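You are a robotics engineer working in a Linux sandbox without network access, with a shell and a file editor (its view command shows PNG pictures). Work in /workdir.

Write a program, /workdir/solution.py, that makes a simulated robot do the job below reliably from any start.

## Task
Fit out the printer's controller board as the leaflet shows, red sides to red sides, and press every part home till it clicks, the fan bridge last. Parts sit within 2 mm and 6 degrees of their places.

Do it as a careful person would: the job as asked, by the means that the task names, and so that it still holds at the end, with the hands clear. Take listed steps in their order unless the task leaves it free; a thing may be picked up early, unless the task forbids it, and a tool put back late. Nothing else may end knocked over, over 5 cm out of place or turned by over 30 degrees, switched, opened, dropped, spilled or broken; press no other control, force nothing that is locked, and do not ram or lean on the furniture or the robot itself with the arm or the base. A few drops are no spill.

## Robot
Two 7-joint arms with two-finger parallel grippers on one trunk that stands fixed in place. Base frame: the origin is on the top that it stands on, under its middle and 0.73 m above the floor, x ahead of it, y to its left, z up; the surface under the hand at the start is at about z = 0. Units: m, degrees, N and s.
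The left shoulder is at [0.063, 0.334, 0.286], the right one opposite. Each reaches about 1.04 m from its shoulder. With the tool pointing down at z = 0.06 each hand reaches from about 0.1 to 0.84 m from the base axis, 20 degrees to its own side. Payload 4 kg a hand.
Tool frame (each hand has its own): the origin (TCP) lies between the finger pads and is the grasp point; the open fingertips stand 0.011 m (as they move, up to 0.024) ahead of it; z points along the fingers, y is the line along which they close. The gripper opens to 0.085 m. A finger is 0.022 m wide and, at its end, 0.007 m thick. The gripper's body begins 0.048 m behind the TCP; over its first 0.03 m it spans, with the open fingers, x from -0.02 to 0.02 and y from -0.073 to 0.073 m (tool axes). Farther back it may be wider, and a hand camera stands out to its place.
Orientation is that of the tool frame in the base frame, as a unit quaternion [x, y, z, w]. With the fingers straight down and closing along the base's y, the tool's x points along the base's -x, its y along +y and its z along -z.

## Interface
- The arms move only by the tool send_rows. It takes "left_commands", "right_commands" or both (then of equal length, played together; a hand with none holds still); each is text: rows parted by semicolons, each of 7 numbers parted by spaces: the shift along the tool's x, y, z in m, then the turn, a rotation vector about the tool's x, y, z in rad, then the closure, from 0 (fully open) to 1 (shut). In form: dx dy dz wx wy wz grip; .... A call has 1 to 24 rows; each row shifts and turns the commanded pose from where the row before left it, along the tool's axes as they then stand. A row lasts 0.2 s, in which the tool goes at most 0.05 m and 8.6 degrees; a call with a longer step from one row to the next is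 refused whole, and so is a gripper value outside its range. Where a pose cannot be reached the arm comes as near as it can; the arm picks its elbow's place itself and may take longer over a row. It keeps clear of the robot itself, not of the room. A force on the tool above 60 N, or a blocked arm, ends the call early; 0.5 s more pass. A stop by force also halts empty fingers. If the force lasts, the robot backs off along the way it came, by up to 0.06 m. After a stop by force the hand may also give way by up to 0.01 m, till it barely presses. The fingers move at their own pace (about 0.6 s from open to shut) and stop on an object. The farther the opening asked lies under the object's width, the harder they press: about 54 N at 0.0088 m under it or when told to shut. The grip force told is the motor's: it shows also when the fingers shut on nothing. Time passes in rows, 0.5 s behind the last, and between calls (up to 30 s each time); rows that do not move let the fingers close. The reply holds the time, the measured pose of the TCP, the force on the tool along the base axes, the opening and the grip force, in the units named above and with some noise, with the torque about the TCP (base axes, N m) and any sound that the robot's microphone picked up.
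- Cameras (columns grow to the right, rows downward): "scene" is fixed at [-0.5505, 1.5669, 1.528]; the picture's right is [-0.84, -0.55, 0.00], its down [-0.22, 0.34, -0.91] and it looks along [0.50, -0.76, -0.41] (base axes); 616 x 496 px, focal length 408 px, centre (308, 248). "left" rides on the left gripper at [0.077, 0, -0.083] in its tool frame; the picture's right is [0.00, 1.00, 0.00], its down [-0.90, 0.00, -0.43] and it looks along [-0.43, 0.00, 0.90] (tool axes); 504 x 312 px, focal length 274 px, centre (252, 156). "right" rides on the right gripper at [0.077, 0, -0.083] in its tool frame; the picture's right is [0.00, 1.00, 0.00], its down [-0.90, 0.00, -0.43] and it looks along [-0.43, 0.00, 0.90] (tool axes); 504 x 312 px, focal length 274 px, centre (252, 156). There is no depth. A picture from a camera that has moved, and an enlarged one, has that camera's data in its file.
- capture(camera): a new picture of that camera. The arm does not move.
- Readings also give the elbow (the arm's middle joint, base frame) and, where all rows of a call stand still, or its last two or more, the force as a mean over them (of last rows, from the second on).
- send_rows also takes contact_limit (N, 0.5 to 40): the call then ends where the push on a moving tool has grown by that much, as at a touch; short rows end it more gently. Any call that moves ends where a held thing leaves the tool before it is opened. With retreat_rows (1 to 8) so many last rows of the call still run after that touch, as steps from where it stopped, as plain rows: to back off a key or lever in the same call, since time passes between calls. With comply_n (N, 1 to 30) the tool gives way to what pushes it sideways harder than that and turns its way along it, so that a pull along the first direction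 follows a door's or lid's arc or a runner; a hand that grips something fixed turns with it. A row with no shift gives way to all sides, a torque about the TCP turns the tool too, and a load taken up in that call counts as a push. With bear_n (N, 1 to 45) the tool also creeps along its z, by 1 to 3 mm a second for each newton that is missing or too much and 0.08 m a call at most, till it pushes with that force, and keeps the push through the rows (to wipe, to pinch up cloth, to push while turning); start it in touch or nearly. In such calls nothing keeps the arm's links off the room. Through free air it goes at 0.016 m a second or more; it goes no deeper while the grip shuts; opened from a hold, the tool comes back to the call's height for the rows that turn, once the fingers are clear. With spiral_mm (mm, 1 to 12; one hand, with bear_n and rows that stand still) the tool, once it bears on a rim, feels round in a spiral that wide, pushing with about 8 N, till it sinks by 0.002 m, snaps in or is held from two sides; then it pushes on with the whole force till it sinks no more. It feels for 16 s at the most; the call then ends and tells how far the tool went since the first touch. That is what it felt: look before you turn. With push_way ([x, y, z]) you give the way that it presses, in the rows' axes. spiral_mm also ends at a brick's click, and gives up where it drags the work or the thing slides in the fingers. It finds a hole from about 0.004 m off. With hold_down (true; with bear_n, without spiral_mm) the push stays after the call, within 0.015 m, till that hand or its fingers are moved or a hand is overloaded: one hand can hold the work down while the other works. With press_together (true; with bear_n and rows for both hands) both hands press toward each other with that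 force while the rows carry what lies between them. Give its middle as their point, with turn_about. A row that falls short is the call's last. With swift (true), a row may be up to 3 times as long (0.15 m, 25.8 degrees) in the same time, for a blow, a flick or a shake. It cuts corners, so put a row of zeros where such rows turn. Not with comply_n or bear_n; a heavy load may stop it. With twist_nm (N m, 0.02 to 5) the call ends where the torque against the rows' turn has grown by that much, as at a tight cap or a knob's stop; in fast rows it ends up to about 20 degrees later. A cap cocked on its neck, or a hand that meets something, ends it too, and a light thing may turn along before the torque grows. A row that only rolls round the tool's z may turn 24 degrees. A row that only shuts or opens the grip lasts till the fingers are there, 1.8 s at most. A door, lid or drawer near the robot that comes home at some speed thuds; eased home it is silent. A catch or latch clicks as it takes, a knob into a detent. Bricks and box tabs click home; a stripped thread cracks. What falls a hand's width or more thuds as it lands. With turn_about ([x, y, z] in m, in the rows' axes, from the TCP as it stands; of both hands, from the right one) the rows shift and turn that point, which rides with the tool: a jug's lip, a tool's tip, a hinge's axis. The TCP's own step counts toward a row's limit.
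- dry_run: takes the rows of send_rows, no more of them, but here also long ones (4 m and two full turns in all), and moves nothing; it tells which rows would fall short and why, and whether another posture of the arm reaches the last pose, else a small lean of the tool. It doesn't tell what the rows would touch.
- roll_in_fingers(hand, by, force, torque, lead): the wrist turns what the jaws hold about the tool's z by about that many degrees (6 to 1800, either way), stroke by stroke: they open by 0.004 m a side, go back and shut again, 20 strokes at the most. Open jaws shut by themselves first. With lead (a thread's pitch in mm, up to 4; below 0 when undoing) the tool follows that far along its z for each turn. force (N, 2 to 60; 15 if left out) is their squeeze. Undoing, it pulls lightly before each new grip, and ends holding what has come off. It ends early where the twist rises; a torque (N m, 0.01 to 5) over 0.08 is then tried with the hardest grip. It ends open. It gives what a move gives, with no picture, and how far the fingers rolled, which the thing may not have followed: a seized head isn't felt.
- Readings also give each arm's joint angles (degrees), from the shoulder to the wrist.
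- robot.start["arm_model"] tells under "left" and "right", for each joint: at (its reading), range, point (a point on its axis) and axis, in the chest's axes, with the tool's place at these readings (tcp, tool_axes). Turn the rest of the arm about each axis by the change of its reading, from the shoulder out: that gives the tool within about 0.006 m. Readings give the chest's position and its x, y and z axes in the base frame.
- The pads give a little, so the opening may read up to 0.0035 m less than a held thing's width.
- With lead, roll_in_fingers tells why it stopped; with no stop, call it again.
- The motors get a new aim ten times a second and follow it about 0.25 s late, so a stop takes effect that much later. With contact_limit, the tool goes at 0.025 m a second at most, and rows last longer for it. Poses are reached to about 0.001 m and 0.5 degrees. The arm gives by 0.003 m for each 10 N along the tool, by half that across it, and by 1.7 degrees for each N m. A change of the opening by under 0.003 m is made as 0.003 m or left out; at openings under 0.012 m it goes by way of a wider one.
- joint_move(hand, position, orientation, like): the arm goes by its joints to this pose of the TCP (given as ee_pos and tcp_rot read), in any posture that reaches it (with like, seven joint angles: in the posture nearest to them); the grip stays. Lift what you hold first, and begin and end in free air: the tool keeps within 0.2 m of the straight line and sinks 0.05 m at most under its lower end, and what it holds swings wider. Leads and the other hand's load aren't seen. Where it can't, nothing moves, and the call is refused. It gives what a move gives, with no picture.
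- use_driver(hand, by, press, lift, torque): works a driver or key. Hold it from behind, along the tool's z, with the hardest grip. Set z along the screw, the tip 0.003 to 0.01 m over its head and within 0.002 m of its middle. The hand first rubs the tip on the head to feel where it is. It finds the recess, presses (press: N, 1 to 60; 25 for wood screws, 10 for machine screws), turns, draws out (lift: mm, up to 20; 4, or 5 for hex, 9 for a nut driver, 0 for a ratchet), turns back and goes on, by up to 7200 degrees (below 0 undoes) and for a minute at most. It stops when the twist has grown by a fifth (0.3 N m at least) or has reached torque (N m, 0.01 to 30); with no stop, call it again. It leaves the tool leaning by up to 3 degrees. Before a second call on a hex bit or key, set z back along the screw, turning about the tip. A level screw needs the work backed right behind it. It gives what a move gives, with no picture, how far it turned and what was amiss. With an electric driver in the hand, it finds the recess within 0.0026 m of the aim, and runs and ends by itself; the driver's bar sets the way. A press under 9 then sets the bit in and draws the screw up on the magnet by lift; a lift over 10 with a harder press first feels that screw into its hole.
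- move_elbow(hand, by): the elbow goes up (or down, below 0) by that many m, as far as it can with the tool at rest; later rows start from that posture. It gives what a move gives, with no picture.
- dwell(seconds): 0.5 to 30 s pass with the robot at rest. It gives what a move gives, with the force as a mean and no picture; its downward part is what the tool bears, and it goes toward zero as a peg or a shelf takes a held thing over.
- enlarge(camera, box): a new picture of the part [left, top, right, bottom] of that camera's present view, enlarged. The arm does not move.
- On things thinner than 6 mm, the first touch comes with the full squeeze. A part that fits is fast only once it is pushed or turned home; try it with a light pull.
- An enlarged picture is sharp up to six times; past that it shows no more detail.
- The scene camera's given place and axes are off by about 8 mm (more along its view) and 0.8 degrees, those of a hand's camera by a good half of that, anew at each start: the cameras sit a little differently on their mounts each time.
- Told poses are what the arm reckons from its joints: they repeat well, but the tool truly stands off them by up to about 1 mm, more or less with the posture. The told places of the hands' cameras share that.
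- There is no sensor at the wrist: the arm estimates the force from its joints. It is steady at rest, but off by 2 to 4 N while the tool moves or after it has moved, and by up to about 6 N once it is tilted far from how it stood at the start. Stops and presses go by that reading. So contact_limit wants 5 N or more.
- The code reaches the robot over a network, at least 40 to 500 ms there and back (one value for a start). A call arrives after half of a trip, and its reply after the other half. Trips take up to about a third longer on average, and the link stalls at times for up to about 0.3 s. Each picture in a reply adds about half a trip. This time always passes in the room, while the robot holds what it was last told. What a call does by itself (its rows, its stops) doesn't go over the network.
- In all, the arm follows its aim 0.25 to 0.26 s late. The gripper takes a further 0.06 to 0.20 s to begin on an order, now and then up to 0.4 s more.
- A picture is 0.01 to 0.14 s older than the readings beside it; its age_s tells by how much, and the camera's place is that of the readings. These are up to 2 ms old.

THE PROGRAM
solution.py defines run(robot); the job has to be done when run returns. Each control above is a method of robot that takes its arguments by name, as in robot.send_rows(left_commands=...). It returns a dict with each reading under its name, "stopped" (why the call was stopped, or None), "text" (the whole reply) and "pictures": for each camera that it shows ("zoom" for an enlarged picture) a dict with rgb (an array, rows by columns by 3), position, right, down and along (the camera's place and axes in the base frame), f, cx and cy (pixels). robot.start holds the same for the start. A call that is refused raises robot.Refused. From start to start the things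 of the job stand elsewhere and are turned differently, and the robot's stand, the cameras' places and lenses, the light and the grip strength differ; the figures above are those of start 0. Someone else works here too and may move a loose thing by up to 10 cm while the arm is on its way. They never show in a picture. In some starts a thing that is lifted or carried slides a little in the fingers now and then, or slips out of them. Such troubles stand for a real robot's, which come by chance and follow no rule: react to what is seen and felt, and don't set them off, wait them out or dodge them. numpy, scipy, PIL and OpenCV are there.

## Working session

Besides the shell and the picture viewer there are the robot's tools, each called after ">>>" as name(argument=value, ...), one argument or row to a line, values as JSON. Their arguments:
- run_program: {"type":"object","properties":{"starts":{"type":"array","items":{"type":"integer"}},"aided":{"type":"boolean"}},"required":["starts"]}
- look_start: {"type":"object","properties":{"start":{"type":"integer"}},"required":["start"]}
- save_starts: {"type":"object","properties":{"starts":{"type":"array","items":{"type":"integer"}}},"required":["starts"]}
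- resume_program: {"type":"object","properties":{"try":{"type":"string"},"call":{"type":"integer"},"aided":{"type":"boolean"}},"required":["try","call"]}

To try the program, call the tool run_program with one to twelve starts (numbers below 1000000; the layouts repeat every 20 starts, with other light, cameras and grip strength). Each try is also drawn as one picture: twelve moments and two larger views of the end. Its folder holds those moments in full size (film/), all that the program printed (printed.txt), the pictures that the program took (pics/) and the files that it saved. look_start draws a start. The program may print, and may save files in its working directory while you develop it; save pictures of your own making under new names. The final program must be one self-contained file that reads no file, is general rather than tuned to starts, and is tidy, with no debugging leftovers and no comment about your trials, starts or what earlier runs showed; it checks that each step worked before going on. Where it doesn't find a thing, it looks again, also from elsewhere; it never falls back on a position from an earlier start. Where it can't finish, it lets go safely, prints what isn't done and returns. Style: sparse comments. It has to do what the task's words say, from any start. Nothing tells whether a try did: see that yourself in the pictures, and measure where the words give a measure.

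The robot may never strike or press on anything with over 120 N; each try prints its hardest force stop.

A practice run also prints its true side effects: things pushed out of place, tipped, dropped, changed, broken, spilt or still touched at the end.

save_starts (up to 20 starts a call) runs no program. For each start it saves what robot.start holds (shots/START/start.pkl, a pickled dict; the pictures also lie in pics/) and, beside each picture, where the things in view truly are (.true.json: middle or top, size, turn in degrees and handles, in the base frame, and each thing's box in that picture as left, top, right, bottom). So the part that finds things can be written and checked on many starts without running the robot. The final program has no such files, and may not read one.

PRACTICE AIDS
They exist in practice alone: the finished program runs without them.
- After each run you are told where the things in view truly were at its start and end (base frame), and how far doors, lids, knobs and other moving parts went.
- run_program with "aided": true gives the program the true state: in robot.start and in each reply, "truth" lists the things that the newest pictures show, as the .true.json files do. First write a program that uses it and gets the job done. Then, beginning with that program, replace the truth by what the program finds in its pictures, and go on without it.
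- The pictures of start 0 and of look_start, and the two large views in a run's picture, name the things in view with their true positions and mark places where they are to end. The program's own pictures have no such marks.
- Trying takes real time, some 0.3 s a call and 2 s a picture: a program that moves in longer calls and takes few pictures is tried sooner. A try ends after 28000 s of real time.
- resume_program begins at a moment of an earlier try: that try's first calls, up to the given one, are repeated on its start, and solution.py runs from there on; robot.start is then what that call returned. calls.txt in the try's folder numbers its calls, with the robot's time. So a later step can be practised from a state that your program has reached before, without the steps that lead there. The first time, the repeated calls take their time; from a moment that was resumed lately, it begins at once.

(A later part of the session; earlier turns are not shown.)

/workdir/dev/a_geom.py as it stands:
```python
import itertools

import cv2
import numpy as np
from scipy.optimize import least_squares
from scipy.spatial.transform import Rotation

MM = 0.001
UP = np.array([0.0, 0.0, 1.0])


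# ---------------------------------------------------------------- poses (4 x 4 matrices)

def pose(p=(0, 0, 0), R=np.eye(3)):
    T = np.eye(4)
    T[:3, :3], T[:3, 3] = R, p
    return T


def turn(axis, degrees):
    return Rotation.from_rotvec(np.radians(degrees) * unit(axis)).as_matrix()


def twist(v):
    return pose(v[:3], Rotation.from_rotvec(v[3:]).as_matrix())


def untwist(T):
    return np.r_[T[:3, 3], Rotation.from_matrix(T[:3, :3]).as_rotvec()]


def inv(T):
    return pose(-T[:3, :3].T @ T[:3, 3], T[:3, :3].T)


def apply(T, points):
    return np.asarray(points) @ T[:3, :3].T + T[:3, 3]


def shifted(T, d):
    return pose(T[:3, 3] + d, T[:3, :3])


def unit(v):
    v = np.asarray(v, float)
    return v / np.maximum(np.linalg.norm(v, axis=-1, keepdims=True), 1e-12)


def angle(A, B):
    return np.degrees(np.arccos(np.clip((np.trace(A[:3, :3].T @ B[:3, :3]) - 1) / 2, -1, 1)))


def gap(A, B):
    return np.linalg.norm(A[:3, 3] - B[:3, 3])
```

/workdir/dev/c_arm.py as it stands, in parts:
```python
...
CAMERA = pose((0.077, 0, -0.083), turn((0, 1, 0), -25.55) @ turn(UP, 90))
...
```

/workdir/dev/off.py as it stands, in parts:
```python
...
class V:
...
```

```bash
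cd /workdir && cat dev/off.py dev/t2.py dev/tmp_collect.py dev/pk.py dev/mos.py
```

```text
import pickle, glob, sys
exec(open('/workdir/dev/a_geom.py').read()); exec(open('/workdir/dev/b_model.py').read())
np.set_printoptions(precision=3, suppress=True, linewidth=170)
class V:
    def __init__(s, fn):
        d = pickle.load(open(fn, 'rb')); s.name = fn.split('/')[-1][:-4]
        s.rgb = d['rgb']; s.f, s.c = d['f'], np.array([d['cx'], d['cy']]) - 0.5
        R = Rotation.from_matrix(np.array([d['right'], d['down'], d['along']]).T).as_matrix()
        s.told = pose(d['position'], R); s.T = s.told; s.readings = d.get('readings')
        s.img = cv2.GaussianBlur(np.sqrt(s.rgb.astype(np.float32) / 255), (0, 0), 0.9)
    def project(s, P):
        Q = apply(inv(s.T), P); return s.f * Q[..., :2] / Q[..., 2:] + s.c
def measure(v, shape, T, reach):
    idx = shape.outline(apply(inv(T), v.T[:3, 3]))
    P = apply(T, shape.points[idx]); uv = v.project(P)
    t = v.project(P + 1e-4 * shape.tangents[idx] @ T[:3, :3].T) - uv
    n = unit(t)[:, ::-1] * [1, -1]
    depth = apply(inv(v.T), P)[:, 2]; px = v.f / depth
    r = int(max(3, np.ceil(reach * np.median(px) * 2)))
    ok = (uv > r + 1).all(1) & (uv < np.array([504, 312]) - r - 2).all(1) & (np.linalg.norm(t, axis=1) > 0.3e-4 * px)
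    idx, uv, n, px = idx[ok], uv[ok], n[ok], px[ok]
    if not len(idx): return idx, uv, n, np.zeros(0), px
    s = np.arange(-r - 1, r + 2, dtype=np.float32)
    g = (uv[:, None] + s[:, None] * n[:, None]).astype(np.float32)
    prof = cv2.remap(v.img, g[..., 0], g[..., 1], cv2.INTER_LINEAR)
    G = np.linalg.norm(prof[:, 2:] - prof[:, :-2], axis=2); s = s[1:-1]
    peak = np.zeros_like(G); peak[:, 1:-1] = G[:, 1:-1] * ((G[:, 1:-1] >= G[:, :-2]) & (G[:, 1:-1] >= G[:, 2:]))
    sc = np.sqrt(peak) * np.exp(-0.5 * (s / (reach * px[:, None] + 1)) ** 2)
    k = np.clip(sc.argmax(1), 1, len(s) - 2); i = np.arange(len(k))
    a, b, c = G[i, k - 1], G[i, k], G[i, k + 1]
    off = s[k] + np.clip(0.5 * (a - c) / np.minimum(a - 2 * b + c, -1e-6), -.5, .5)
    w = np.clip((peak[i, k] - 0.02) / 0.08, 0, 1)
    return idx, uv + off[:, None] * n, n, w, px
def draw(v, shape, T, sc=1, im=None):
    im = cv2.resize(v.rgb[:, :, ::-1], None, fx=sc, fy=sc, interpolation=cv2.INTER_CUBIC) if im is None else im
    idx = shape.outline(apply(inv(T), v.T[:3, 3]))
    for u in (v.project(apply(T, shape.points[idx])) + .5) * sc - .5:
        if 0 <= u[0] < im.shape[1] - 1 and 0 <= u[1] < im.shape[0] - 1: im[int(round(u[1])), int(round(u[0]))] = (255, 255, 0)
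    return im
def mosaic(ims, cols, fn='/workdir/pics/v.png'):
    H = max(i.shape[0] for i in ims); W = max(i.shape[1] for i in ims)
    o = np.zeros((-(-len(ims) // cols) * H, cols * W, 3), np.uint8)
    for k, i in enumerate(ims): o[k // cols * H:k // cols * H + i.shape[0], k % cols * W:k % cols * W + i.shape[1]] = i
    cv2.imwrite(fn, o)
def ray(v, uv):
    return v.T[:3, 3], v.T[:3, :3] @ np.r_[(np.array(uv) - v.c) / v.f, 1]
def onz(v, uv, z):
    o, d = ray(v, uv); return o + d * (z - o[2]) / d[2]
def tri(obs):
    A = np.zeros((3, 3)); b = np.zeros(3)
    for v, uv in obs:
        o, d = ray(v, uv); d = unit(d); M = np.eye(3) - np.outer(d, d); A += M; b += M @ o
    return np.linalg.solve(A, b)
def fitmodel(make, par, scenes, cal, reaches, fixed=(), free_cal=False, blank=(), spacing=1., view_sigma=(.0003, .001), prior=2.):
    """scenes: list of dict(T, groups=[[views]], dof=mask). Returns params."""
    keys = [k for k in par if k not in fixed]; p0 = dict(par)
    base = make(par); sh0 = Shape(base, spacing, blank)
    for sc in scenes: sc.setdefault('dv', np.zeros((len(sc['groups']), 6)))
    for reach in reaches:
        sh = Shape(make(par), spacing, blank); obs = []
        # fractional position of each sample in its box
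        def pts(shape_boxes, sh=sh):
            t = np.array([b[1:] for b in shape_boxes], float) * MM; lo, hi, c = t[:, 0:6:2], t[:, 1:6:2], t[:, 6]
            o = sh.owner; X = sh.points
            dlo, dhi = X - sh.lo[o], sh.hi[o] - X; fr = dlo / (dlo + dhi)
            along = np.abs(sh.tangents) > .5
            cs = np.where(sh.chamfer > 0, c / np.maximum(sh.chamfer, 1e-9), 1)[o][:, None]
            return np.where(along, lo[o] + fr * (hi[o] - lo[o]), np.where(dlo < dhi, lo[o] + dlo * cs, hi[o] - dhi * cs))
        for sc in scenes:
            for gi, g in enumerate(sc['groups']):
                for v in g:
                    v.T = v.told @ twist(cal) @ twist(sc['dv'][gi])
                    obs.append((sc, gi, v) + measure(v, sh, sc['T'], reach))
        def unpack(x):
            q = dict(par); q.update({k: x[i] for i, k in enumerate(keys)}); i = len(keys)
            c = x[i:i + 6] * MM if free_cal else cal; i += 6; out = {}
            for sc in scenes:
                T = sc['T'] @ twist(x[i:i + 6] * [MM, MM, MM, .02, .02, .02] * sc.get('dof', 1)); i += 6
                n = len(sc['groups']); out[id(sc)] = (T, x[i:i + 6 * n].reshape(n, 6) * MM); i += 6 * n
            return q, c, out
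        def res(x, wr=None):
            q, c, o = unpack(x); X = pts(make(q)); r = []
            for sc, gi, v, idx, uv, n, w, px in obs:
                v.T = v.told @ twist(c) @ twist(o[id(sc)][1][gi])
                r.append(((v.project(apply(o[id(sc)][0], X[idx])) - uv) * n).sum(1) / px / MM * w)
            r = np.concatenate(r)
            if wr is None: return r
            pri = [[(q[k] - p0[k]) / prior for k in keys], c / [.004, .004, .004, .01, .01, .01]] + [(o[id(sc)][1] / np.repeat(view_sigma, 3)).ravel() for sc in scenes]
            return np.r_[r * wr / .5, np.concatenate(pri), x * 1e-4]
        x = np.r_[[par[k] for k in keys], cal / MM, np.concatenate([np.r_[np.zeros(6), sc['dv'].ravel() / MM] for sc in scenes])]
        for it in range(2):
            r = res(x); wr = 1 / np.sqrt(1 + (r / (reach / MM * .3)) ** 2)
            r0 = res(x, wr); J = np.stack([(res(x + 1e-3 * e, wr) - r0) / 1e-3 for e in np.eye(len(x))], 1)
            x = x - np.linalg.solve(J.T @ J + 1e-6 * np.eye(len(x)), J.T @ r0)
        r = res(x); par, cal, o = unpack(x)
        for sc in scenes: sc['T'], sc['dv'] = o[id(sc)]
        print('reach', reach, 'med', np.median(np.abs(r[r != 0])).round(3), len(r))
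    return par, cal
def ortho(v, T, z, x0, x1, y0, y1, s=16, axes=(0, 1, 2), grid=5):
    gx, gy = np.meshgrid(x0 + (np.arange(int((x1 - x0) * s)) + .5) / s, y1 - (np.arange(int((y1 - y0) * s)) + .5) / s)
    P = np.zeros(gx.shape + (3,)); P[..., axes[0]] = gx; P[..., axes[1]] = gy; P[..., axes[2]] = z
    uv = v.project(apply(T, P * MM)).astype(np.float32)
    im = cv2.remap((255 * (v.rgb[:, :, ::-1] / 255.) ** .7).astype(np.uint8), uv[..., 0], uv[..., 1], cv2.INTER_CUBIC)
    for x in range(int(np.ceil(x0)), int(x1) + 1):
        u = int(round((x - x0) * s))
        if x % grid == 0:
            im[::4, min(u, im.shape[1] - 1)] = (0, 255, 255); cv2.putText(im, str(x), (u + 2, 12), 0, .4, (0, 255, 255), 1)
        else: im[:5, min(u, im.shape[1] - 1)] = (0, 255, 255)
    for y in range(int(np.ceil(y0)), int(y1) + 1):
        u = int(round((y1 - y) * s))
        if y % grid == 0:
            im[min(u, im.shape[0] - 1), ::4] = (0, 255, 255); cv2.putText(im, str(y), (6, u - 2), 0, .4, (0, 255, 255), 1)
        else: im[min(u, im.shape[0] - 1), :5] = (0, 255, 255)
    return im
exec(open('/workdir/dev/off.py').read())
D='/workdir/runs/005_start0/'
par=dict(fx=80,fy=54,fw=3,fz=12.5,fc=.4,pz=9,dx=13.5,dy=25.5,dr=6.35,dw=2.4,dl=11.5,dz=19,dc=.4,jy=45,jw=6.3,jl=3,jz=16.8,
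 ux=-56.2,uy1=-13.6,uy2=-34.8,uw=11.3,ul=4.3,uz=20,rx0=-32,rx1=-7.5,rxr=-36,ry=-28,rl=9.5,rz=20,rzr=20,gx=17.7,gy=-32.5,gw=12.4,gl=6,gz=21,sx=54.4,sy=-26.3,sw=6.6,sl=3.3,sz=20.3,c=.6,cx=13.5,cy=-8,cw=7,cz=10.5,ty=8,tx=95,tz=3)
def make(p):
    globals().update(p)
    B=[('orange',-fx,fx,-fy,-fy+fw,0,fz,fc),('orange',-fx,fx,fy-fw,fy,0,fz,fc),('orange',-fx,-fx+fw,-fy,fy,0,fz,fc),('orange',fx-fw,fx,-fy,fy,0,fz,fc),
       ('pcb',-fx+fw,fx-fw,-fy+fw,fy-fw,0,pz,0),('orange',-tx,-fx,-ty,ty,0,tz,fc),('orange',fx,tx,-ty,ty,0,tz,fc)]
    for k in (-3,-1,1,3):
        B+=[(n,k*dx+s*dr-dw,k*dx+s*dr+dw,dy-dl,dy+dl,pz,dz,dc) for n,s in (('red',-1),('black',1))]
        B+=[('white',k*dx-jw,k*dx+jw,jy-jl,jy+jl,pz,jz,0)]
    B+=[('black',ux-uw,ux+uw,y-ul,y+ul,pz,uz,c) for y in (uy1,uy2)]
    B+=[('black',rx0,rx1,ry_-rl,ry_+rl,pz,rz_,c),('red',rxr,rx0,ry_-rl,ry_+rl,pz,rzr,c),('green',gx-gw,gx+gw,gy-gl,gy+gl,pz,gz,c),('white',sx-sw,sx+sw,sy-sl,sy+sl,pz,sz,c),('black',cx-cw,cx+cw,cy-cw,cy+cw,pz,cz,0)]
    return B
par['ry_']=par.pop('ry');par['rz_']=par.pop('rz')
groups=[[V(f) for f in sorted(glob.glob(D+k+'_*.pkl'))] for k in ('b0','b2','b4','b5')]
sc=dict(T=pose((.26,.175,0),turn(UP,-90)),groups=groups,dof=np.array([1,1,0,0,0,1]))
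cal=np.array([1.677,-0.474,0.724,2.247,-7.086,-0.594])*MM
par,cal=fitmodel(make,par,[sc],cal,[.001,.001,.0007,.0005,.0004,.0003,.0003],fixed=("fc",),free_cal=True,blank=('pcb',),spacing=1.5)
print({k:round(float(x),2) for k,x in par.items()});print(cal*1000,untwist(sc['T']),sc['T'][:3,3]*1000,sc['dv']*1000)
pickle.dump((par,cal,sc['T'],sc['dv']),open('/workdir/dev/board.pkl','wb'))
sh=Shape(make(par),.5,('pcb',))
T=sc['T'];g=groups
mosaic([ortho(g[0][0],T,18.7,-72,-30,12,40,14),ortho(g[0][3],T,19.6,-72,-30,-40,-8,14),ortho(g[0][4],T,20,-40,2,-42,-14,14),ortho(g[0][5],T,20.5,3,63,-42,-20,10),
 draw(g[0][6],sh,T),draw(g[3][6],sh,T)],3)
import pickle, time
PICTURE, FOCAL = np.array([504., 312.]), 273.9
def debug(*a): print(*a)
class View:
    def __init__(s, arms, hand, pic):
        s.pic = dict(pic); s.pic['hand'] = hand; s.pic['readings'] = {k: v for k, v in arms.reply.items() if k != 'pictures'}
    def save(s, n):
        pickle.dump(s.pic, open(n + '.pkl', 'wb')); return s.pic
class Thing:
    def __init__(s, shape, T): s.shape, s.pose = shape, T
def run(robot):
    a = Arms(robot)
    a.things.append(Thing(Shape([('white', 0, 300, -1200, 1200, 0, 283, 0)], blank=('white',)), pose((0.385, 0, 0), turn((0, 1, 0), 20))))
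    for h in HANDS:
        T = a.tool(h); a.line(h, pose((T[0, 3], T[1, 3], 0.37), T[:3, :3]))
    def go(h, T):
        try: a.travel(h, T)
        except Trouble as e: print(e); return False
        a.call('dwell', seconds=0.6); return True
    truth = {}
    NAMES = ('driver', 'fuse', 'relay', 'plug', 'stick', 'bridge', 'controller')
    def tiles(h, n):
        p = a.picture(h).save(n)
        for t in a.reply['truth']:
            if any(k in t['name'] for k in NAMES):
                key = (t['name'], *t['centre']); t = truth.setdefault(key, dict(t, id=len(truth)))
                u = apply(inv(a.tool(h) @ CAMERA), t['centre']); u = u[:2] / u[2] * FOCAL
                if (abs(u) < PICTURE / 2 - 5).all() and 'leaflet' not in t['name'] and 'holder' not in t['name']:
                    a.picture(h, t['centre'], .16 if 'bridge' in t['name'] else .05).save(f"{n}_p{t['id']}")
        for i, (u, v) in enumerate(((0, 0), (252, 0), (0, 156), (252, 156))):
            View(a, h, a.call('enlarge', camera=h, box=[u, v, u + 252, v + 156])['pictures']['zoom']).save(f'{n}_t{i}')
        return p
    a.park('left')
    go('right', view_pose((.24, .1, 0), .5, roll=0))
    p = a.picture('right').save('first')
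    hsv = cv2.cvtColor(p['rgb'], cv2.COLOR_RGB2HSV)
    vv, uu = np.nonzero((hsv[..., 0] > 6) & (hsv[..., 0] < 20) & (hsv[..., 1] > 110) & (hsv[..., 2] > 110))
    d = p['along'] + ((uu - 252) / p['f'])[:, None] * p['right'] + ((vv - 156) / p['f'])[:, None] * p['down']
    P = p['position'] + d * ((0.012 - p['position'][2]) / d[:, 2])[:, None]
    P = P[(abs(P[:, 0] - .26) < .065) & (P[:, 1] > -.15) & (P[:, 1] < .4)]
    yb = min((-.025, .075, .175, .225, .275), key=lambda y: -((abs(P[:, 1] - y) < .1).sum()))
    print('yb', yb)
    B = np.array([.26, yb, .012])
    for h in ('right', 'left'):
        s = SIDE[h]
        for i, (x, dy, roll) in enumerate(((.25, .2 * s, 0), (.22, .12 * s, 180))):
            if go(h, view_pose((x, yb + dy, 0), .48, roll=roll)): tiles(h, f'{h}_s{i}')
        n = 0
        for az, lean, roll, d in [(90 * s, 35, -90 * s, .24), (0, 25, 180, .24), (-90 * s, 35, 90 * s, .24), (180, 25, 0, .26), (-45 * s, 30, 30 * s, .24), (-135 * s, 35, -30 * s, .24)]:
            for dd in (0, .08, .16):
                T = view_pose(B, d + dd, az, lean, roll)
                if a.choices(h, T, other=False):
                    if go(h, T):
                        a.picture(h).save(f'{h}_b{n}'); a.picture(h, B, .14).save(f'{h}_b{n}_z')
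                        for j, dy in enumerate((.04, -.04)): a.picture(h, B + [0, dy, 0], .085).save(f'{h}_b{n}_{j}')
                        n += 1
                    break
        print(h, n, a.reply['time_s'])
        if 1:
            for w in (.03,):
                a.set_opening(h, w); a.picture(h, apply(a.tool(h), (0, 0, .005)), .05).save(f'{h}_fing')
            a.set_opening(h, .085)
        a.park(h)
    pickle.dump(list(truth.values()), open('truth.pkl', 'wb'))
    todo = sorted([t for t in truth.values() if 'leaflet' not in t['name']], key=lambda t: t['centre'][1])
    for t in todo:
        big = t['size'][0] > .05; n = 0; used = []
        h = 'right' if t['centre'][1] < .2 else 'left'
        for k in range(2):
            best = []
            for az in range(0, 360, 45):
                if any(abs((az - u + 180) % 360 - 180) < 89 for u in used): continue
                for roll in range(0, 360, 90):
                    for d in (.22, .3):
                        T = view_pose(t['centre'], d + .05 * big, az, 30, roll); c = a.choices(h, T)
                        if c: best.append((c[0][0] + 20 * d, az, T)); break
            if not best: continue
            _, az, T = min(best, key=lambda b: b[0]); used.append(az)
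            if go(h, T): a.picture(h, t['centre'], .17 if big else .045).save(f"{h}_c{t['id']}_{k}")
exec(open('/workdir/dev/off.py').read())
import os
cols=int(sys.argv[1]);ims=[]
for f in sys.argv[2:]:
    im=pickle.load(open(f,'rb'))['rgb'][:,:,::-1].copy();cv2.putText(im,f[-24:-4],(3,12),0,.45,(0,255,255),1);ims.append(im)
mosaic(ims,cols)
import sys,cv2,numpy as np,os
# mos.py cols scale rot files...
cols=int(sys.argv[1]);sc=float(sys.argv[2]);rot=int(sys.argv[3]);ims=[]
for f in sys.argv[4:]:
    im=cv2.imread(f)
    if im is None: continue
    if rot: im=im[::-1,::-1].copy()
    im=cv2.resize(im,None,fx=sc,fy=sc,interpolation=cv2.INTER_AREA if sc<1 else cv2.INTER_CUBIC)
    cv2.putText(im,os.path.basename(f)[:-4],(3,12),0,.45,(0,255,255),1)
    ims.append(im)
H=max(i.shape[0] for i in ims);W=max(i.shape[1] for i in ims)
rows=-(-len(ims)//cols);o=np.zeros((rows*H,cols*W,3),np.uint8)
for k,i in enumerate(ims): o[k//cols*H:k//cols*H+i.shape[0],k%cols*W:k%cols*W+i.shape[1]]=i
cv2.imwrite('/workdir/pics/v.png',o)
```

```bash
cd /workdir && ls runs runs/009_start0 | head -150 | tr '\n' ' '; python3 - <<'E'
import pickle
for t in pickle.load(open('runs/009_start0/truth.pkl','rb')): print(t)
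E
python3 dev/pk.py 3 runs/009_start0/{left,right}_s0.pkl runs/009_start0/right_b0_z.pkl runs/009_start0/right_c*_0.pkl
```

```text
runs: 002_start1 003_start0 004_start0 005_start0 006_start0 007_start1 007_start16 008_start1 008_start16 009_start0 009_start10 009_start11 009_start12 009_start13 009_start18 009_start4 009_start8  runs/009_start0: calls.txt film film.png first.pkl left_b0.pkl left_b0_0.pkl left_b0_1.pkl left_b0_z.pkl left_b1.pkl left_b1_0.pkl left_b1_1.pkl left_b1_z.pkl left_b2.pkl left_b2_0.pkl left_b2_1.pkl left_b2_z.pkl left_b3.pkl left_b3_0.pkl left_b3_1.pkl left_b3_z.pkl left_b4.pkl left_b4_0.pkl left_b4_1.pkl left_b4_z.pkl left_c0_0.pkl left_c0_1.pkl left_c12_0.pkl left_c12_1.pkl left_c1_0.pkl left_c1_1.pkl left_c2_0.pkl left_c2_1.pkl left_c7_0.pkl left_c7_1.pkl left_c9_0.pkl left_c9_1.pkl left_fing.pkl left_s0.pkl left_s0_p0.pkl left_s0_p1.pkl left_s0_p12.pkl left_s0_p2.pkl left_s0_p3.pkl left_s0_p4.pkl left_s0_p5.pkl left_s0_p6.pkl left_s0_p7.pkl left_s0_p8.pkl left_s0_t0.pkl left_s0_t1.pkl left_s0_t2.pkl left_s0_t3.pkl left_s1.pkl left_s1_p0.pkl left_s1_p1.pkl left_s1_p12.pkl left_s1_p2.pkl left_s1_p3.pkl left_s1_p4.pkl left_s1_p5.pkl left_s1_p6.pkl left_s1_p7.pkl left_s1_p8.pkl left_s1_t0.pkl left_s1_t1.pkl left_s1_t2.pkl left_s1_t3.pkl pics printed.txt right_b0.pkl right_b0_0.pkl right_b0_1.pkl right_b0_z.pkl right_b1.pkl right_b1_0.pkl right_b1_1.pkl right_b1_z.pkl right_b2.pkl right_b2_0.pkl right_b2_1.pkl right_b2_z.pkl right_b3.pkl right_b3_0.pkl right_b3_1.pkl right_b3_z.pkl right_c10_0.pkl right_c10_1.pkl right_c3_0.pkl right_c3_1.pkl right_c4_0.pkl right_c4_1.pkl right_c5_0.pkl right_c5_1.pkl right_c6_0.pkl right_c6_1.pkl right_c8_0.pkl right_c8_1.pkl right_fing.pkl right_s0.pkl right_s0_p1.pkl right_s0_p2.pkl right_s0_p3.pkl right_s0_p4.pkl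 right_s0_p5.pkl right_s0_p6.pkl right_s0_p7.pkl right_s0_p8.pkl right_s0_t0.pkl right_s0_t1.pkl right_s0_t2.pkl right_s0_t3.pkl right_s1.pkl right_s1_p0.pkl right_s1_p1.pkl right_s1_p12.pkl right_s1_p2.pkl right_s1_p3.pkl right_s1_p4.pkl right_s1_p5.pkl right_s1_p6.pkl right_s1_p7.pkl right_s1_p8.pkl right_s1_t0.pkl right_s1_t1.pkl right_s1_t2.pkl right_s1_t3.pkl solution.py truth.pkl {'name': 'blue motor driver', 'centre': [0.276, 0.426, 0.012], 'size': [0.015, 0.02, 0.022], 'yaw': -137.0, 'tilt': 100, 'foot_top_z': [0.002, 0.022], 'id': 0}
{'name': 'blue motor driver', 'centre': [0.319, 0.285, 0.007], 'size': [0.015, 0.02, 0.022], 'yaw': -169.0, 'tilt': 103, 'foot_top_z': [-0.003, 0.017], 'id': 1}
{'name': 'blue motor driver', 'centre': [0.067, 0.215, 0.007], 'size': [0.015, 0.02, 0.022], 'yaw': -86.0, 'tilt': 103, 'foot_top_z': [-0.003, 0.017], 'id': 2}
{'name': 'red fuse', 'centre': [0.329, 0.118, 0.01], 'size': [0.019, 0.005, 0.019], 'yaw': 119.0, 'tilt': 180, 'foot_top_z': [0.0, 0.019], 'id': 3}
{'name': 'blue fuse', 'centre': [0.177, 0.174, 0.002], 'size': [0.019, 0.005, 0.019], 'yaw': -72.0, 'tilt': 87, 'foot_top_z': [-0.001, 0.005], 'id': 4}
{'name': 'grey relay', 'centre': [0.308, 0.061, 0.008], 'size': [0.022, 0.016, 0.03], 'yaw': -91.0, 'tilt': 90, 'foot_top_z': [0.0, 0.016], 'id': 5}
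{'name': 'green terminal plug', 'centre': [0.125, 0.074, 0.007], 'size': [0.021, 0.014, 0.022], 'yaw': 154.0, 'tilt': 90, 'foot_top_z': [0.0, 0.014], 'id': 6}
{'name': 'memory stick', 'centre': [0.344, 0.379, 0.028], 'size': [0.016, 0.008, 0.037], 'yaw': -92.0, 'tilt': 0, 'foot_top_z': [0.009, 0.046], 'id': 7}
{'name': 'fan bridge', 'centre': [0.384, 0.122, 0.022], 'size': [0.149, 0.042, 0.043], 'yaw': -88.0, 'tilt': 0, 'foot_top_z': [0.0, 0.043], 'id': 8}
{'name': 'driver holder', 'centre': [0.289, 0.38, 0.008], 'size': [0.092, 0.15, 0.016], 'yaw': -92.0, 'tilt': 0, 'foot_top_z': [0.0, 0.016], 'id': 9}
{'name': 'fuse holder', 'centre': [0.285, -0.015, 0.008], 'size': [0.092, 0.15, 0.016], 'yaw': -90.0, 'tilt': 0, 'foot_top_z': [0.0, 0.016], 'id': 10}
{'name': 'controller leaflet', 'centre': [0.529, 0.175, 0.133], 'size': [0.42, 0.193, 0.265], 'yaw': -90.0, 'tilt': 0, 'foot_top_z': [0.0, 0.265], 'id': 11}
{'name': 'gold motor driver', 'centre': [0.072, 0.421, 0.007], 'size': [0.015, 0.02, 0.022], 'yaw': -169.0, 'tilt': 103, 'foot_top_z': [-0.003, 0.017], 'id': 12}
```

View /workdir/pics/v.png

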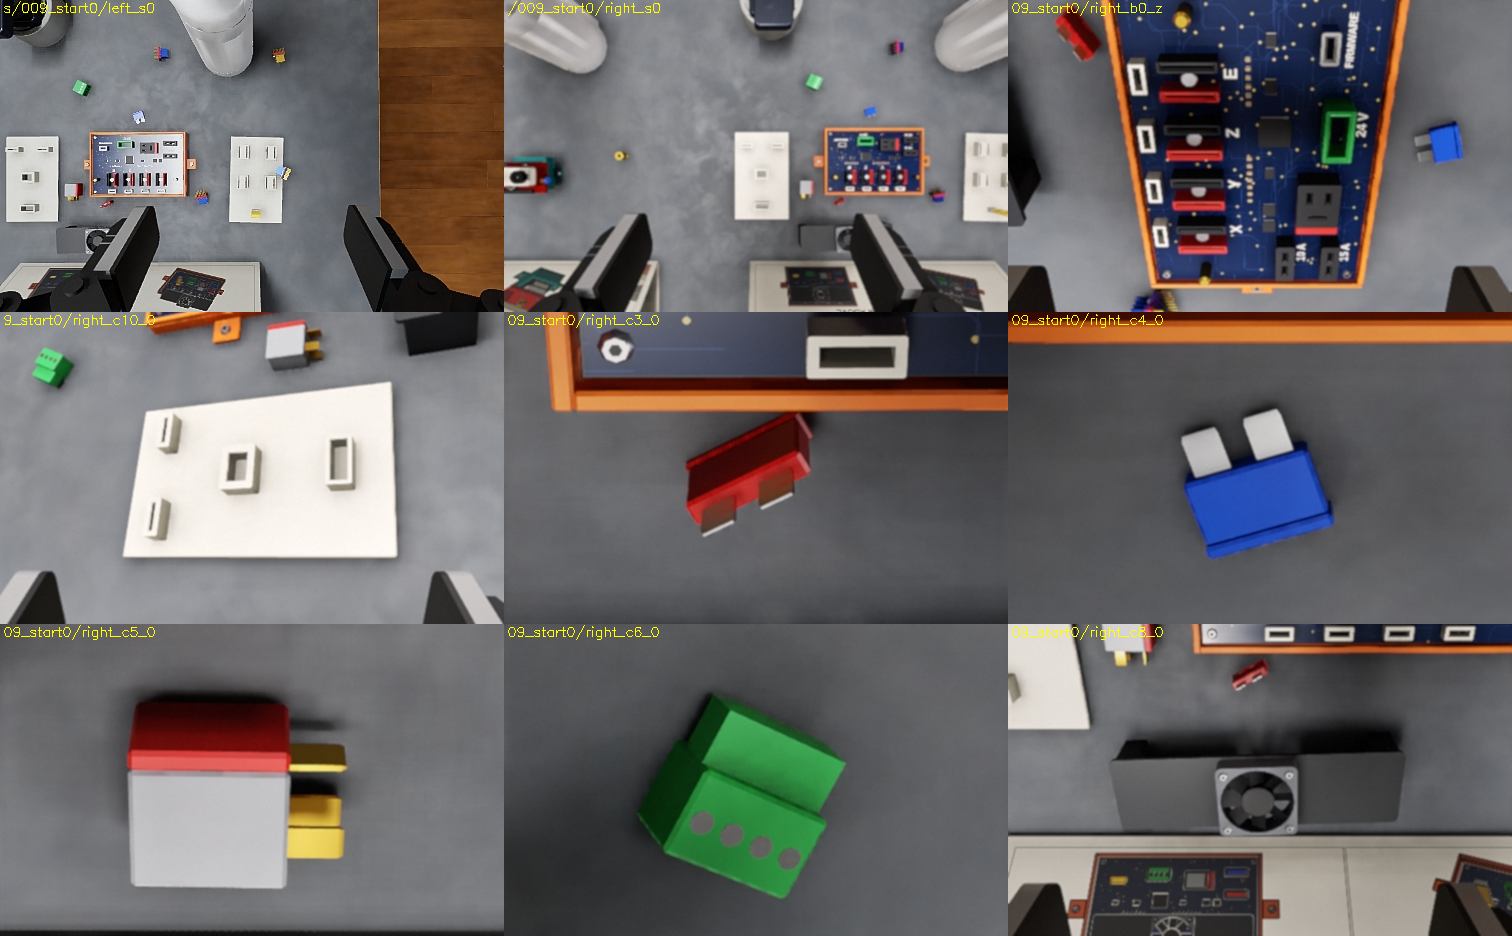

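```bash
cd /workdir && python3 dev/pk.py 4 runs/009_start{0,4,8,10,11,12,13,18}/{left,right}_s0.pkl && python3 - <<'E'
exec(open('/workdir/dev/off.py').read()); exec(open('/workdir/dev/c_arm.py').read())
for s in (0,4,8,10,11,12,13,18):
    for h in ('left','right'):
        v=V(f'/workdir/runs/009_start{s}/{h}_s0.pkl'); r=v.readings
        T=pose(r[h+'_ee_pos'],Rotation.from_quat(r[h+'_tcp_rot']).as_matrix())
        print(s,h,untwist(inv(T@CAMERA)@v.told)*1000,v.f,v.c)
E
```

```text
0 left [ 0.104  0.276  0.054  0.882 -0.948  0.842] 273.9 [251.5 155.5]
0 right [-0.311  0.147 -0.891  0.823  1.091 -0.007] 273.9 [251.5 155.5]
4 left [ 0.095 -0.155  0.108  1.623 -0.549 -0.841] 273.9 [251.5 155.5]
4 right [-0.387  0.16  -0.881  1.731 -0.788  1.452] 273.9 [251.5 155.5]
8 left [-0.022 -0.057  0.407 -0.372  1.632  1.545] 273.9 [251.5 155.5]
8 right [-0.3   -0.113 -0.711 -0.869  0.5    1.7  ] 273.9 [251.5 155.5]
10 left [ 0.092 -0.024  0.054  0.476  0.101  2.416] 273.9 [251.5 155.5]
10 right [-0.286  0.059 -0.858  0.673 -0.148  2.85 ] 273.9 [251.5 155.5]
11 left [-0.208  0.176  0.254  0.78  -2.107  0.993] 273.9 [251.5 155.5]
11 right [-0.328 -0.052 -0.892  0.218 -2.415 -0.802] 273.9 [251.5 155.5]
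12 left [-0.177  0.043  0.107  1.118  1.066  1.86 ] 273.9 [251.5 155.5]
12 right [-0.295  0.187 -0.611  0.736  1.102  2.483] 273.9 [251.5 155.5]
13 left [-0.208  0.176 -0.047  1.382 -0.003 -0.882] 273.9 [251.5 155.5]
13 right [-0.326 -0.126 -0.945 -0.42   0.535 -0.859] 273.9 [251.5 155.5]
18 left [-0.092 -0.055 -0.092 -0.481  1.051 -1.714] 273.9 [251.5 155.5]
18 right [-0.782 -0.128 -0.943  0.277  0.558 -1.516] 273.9 [251.5 155.5]
```

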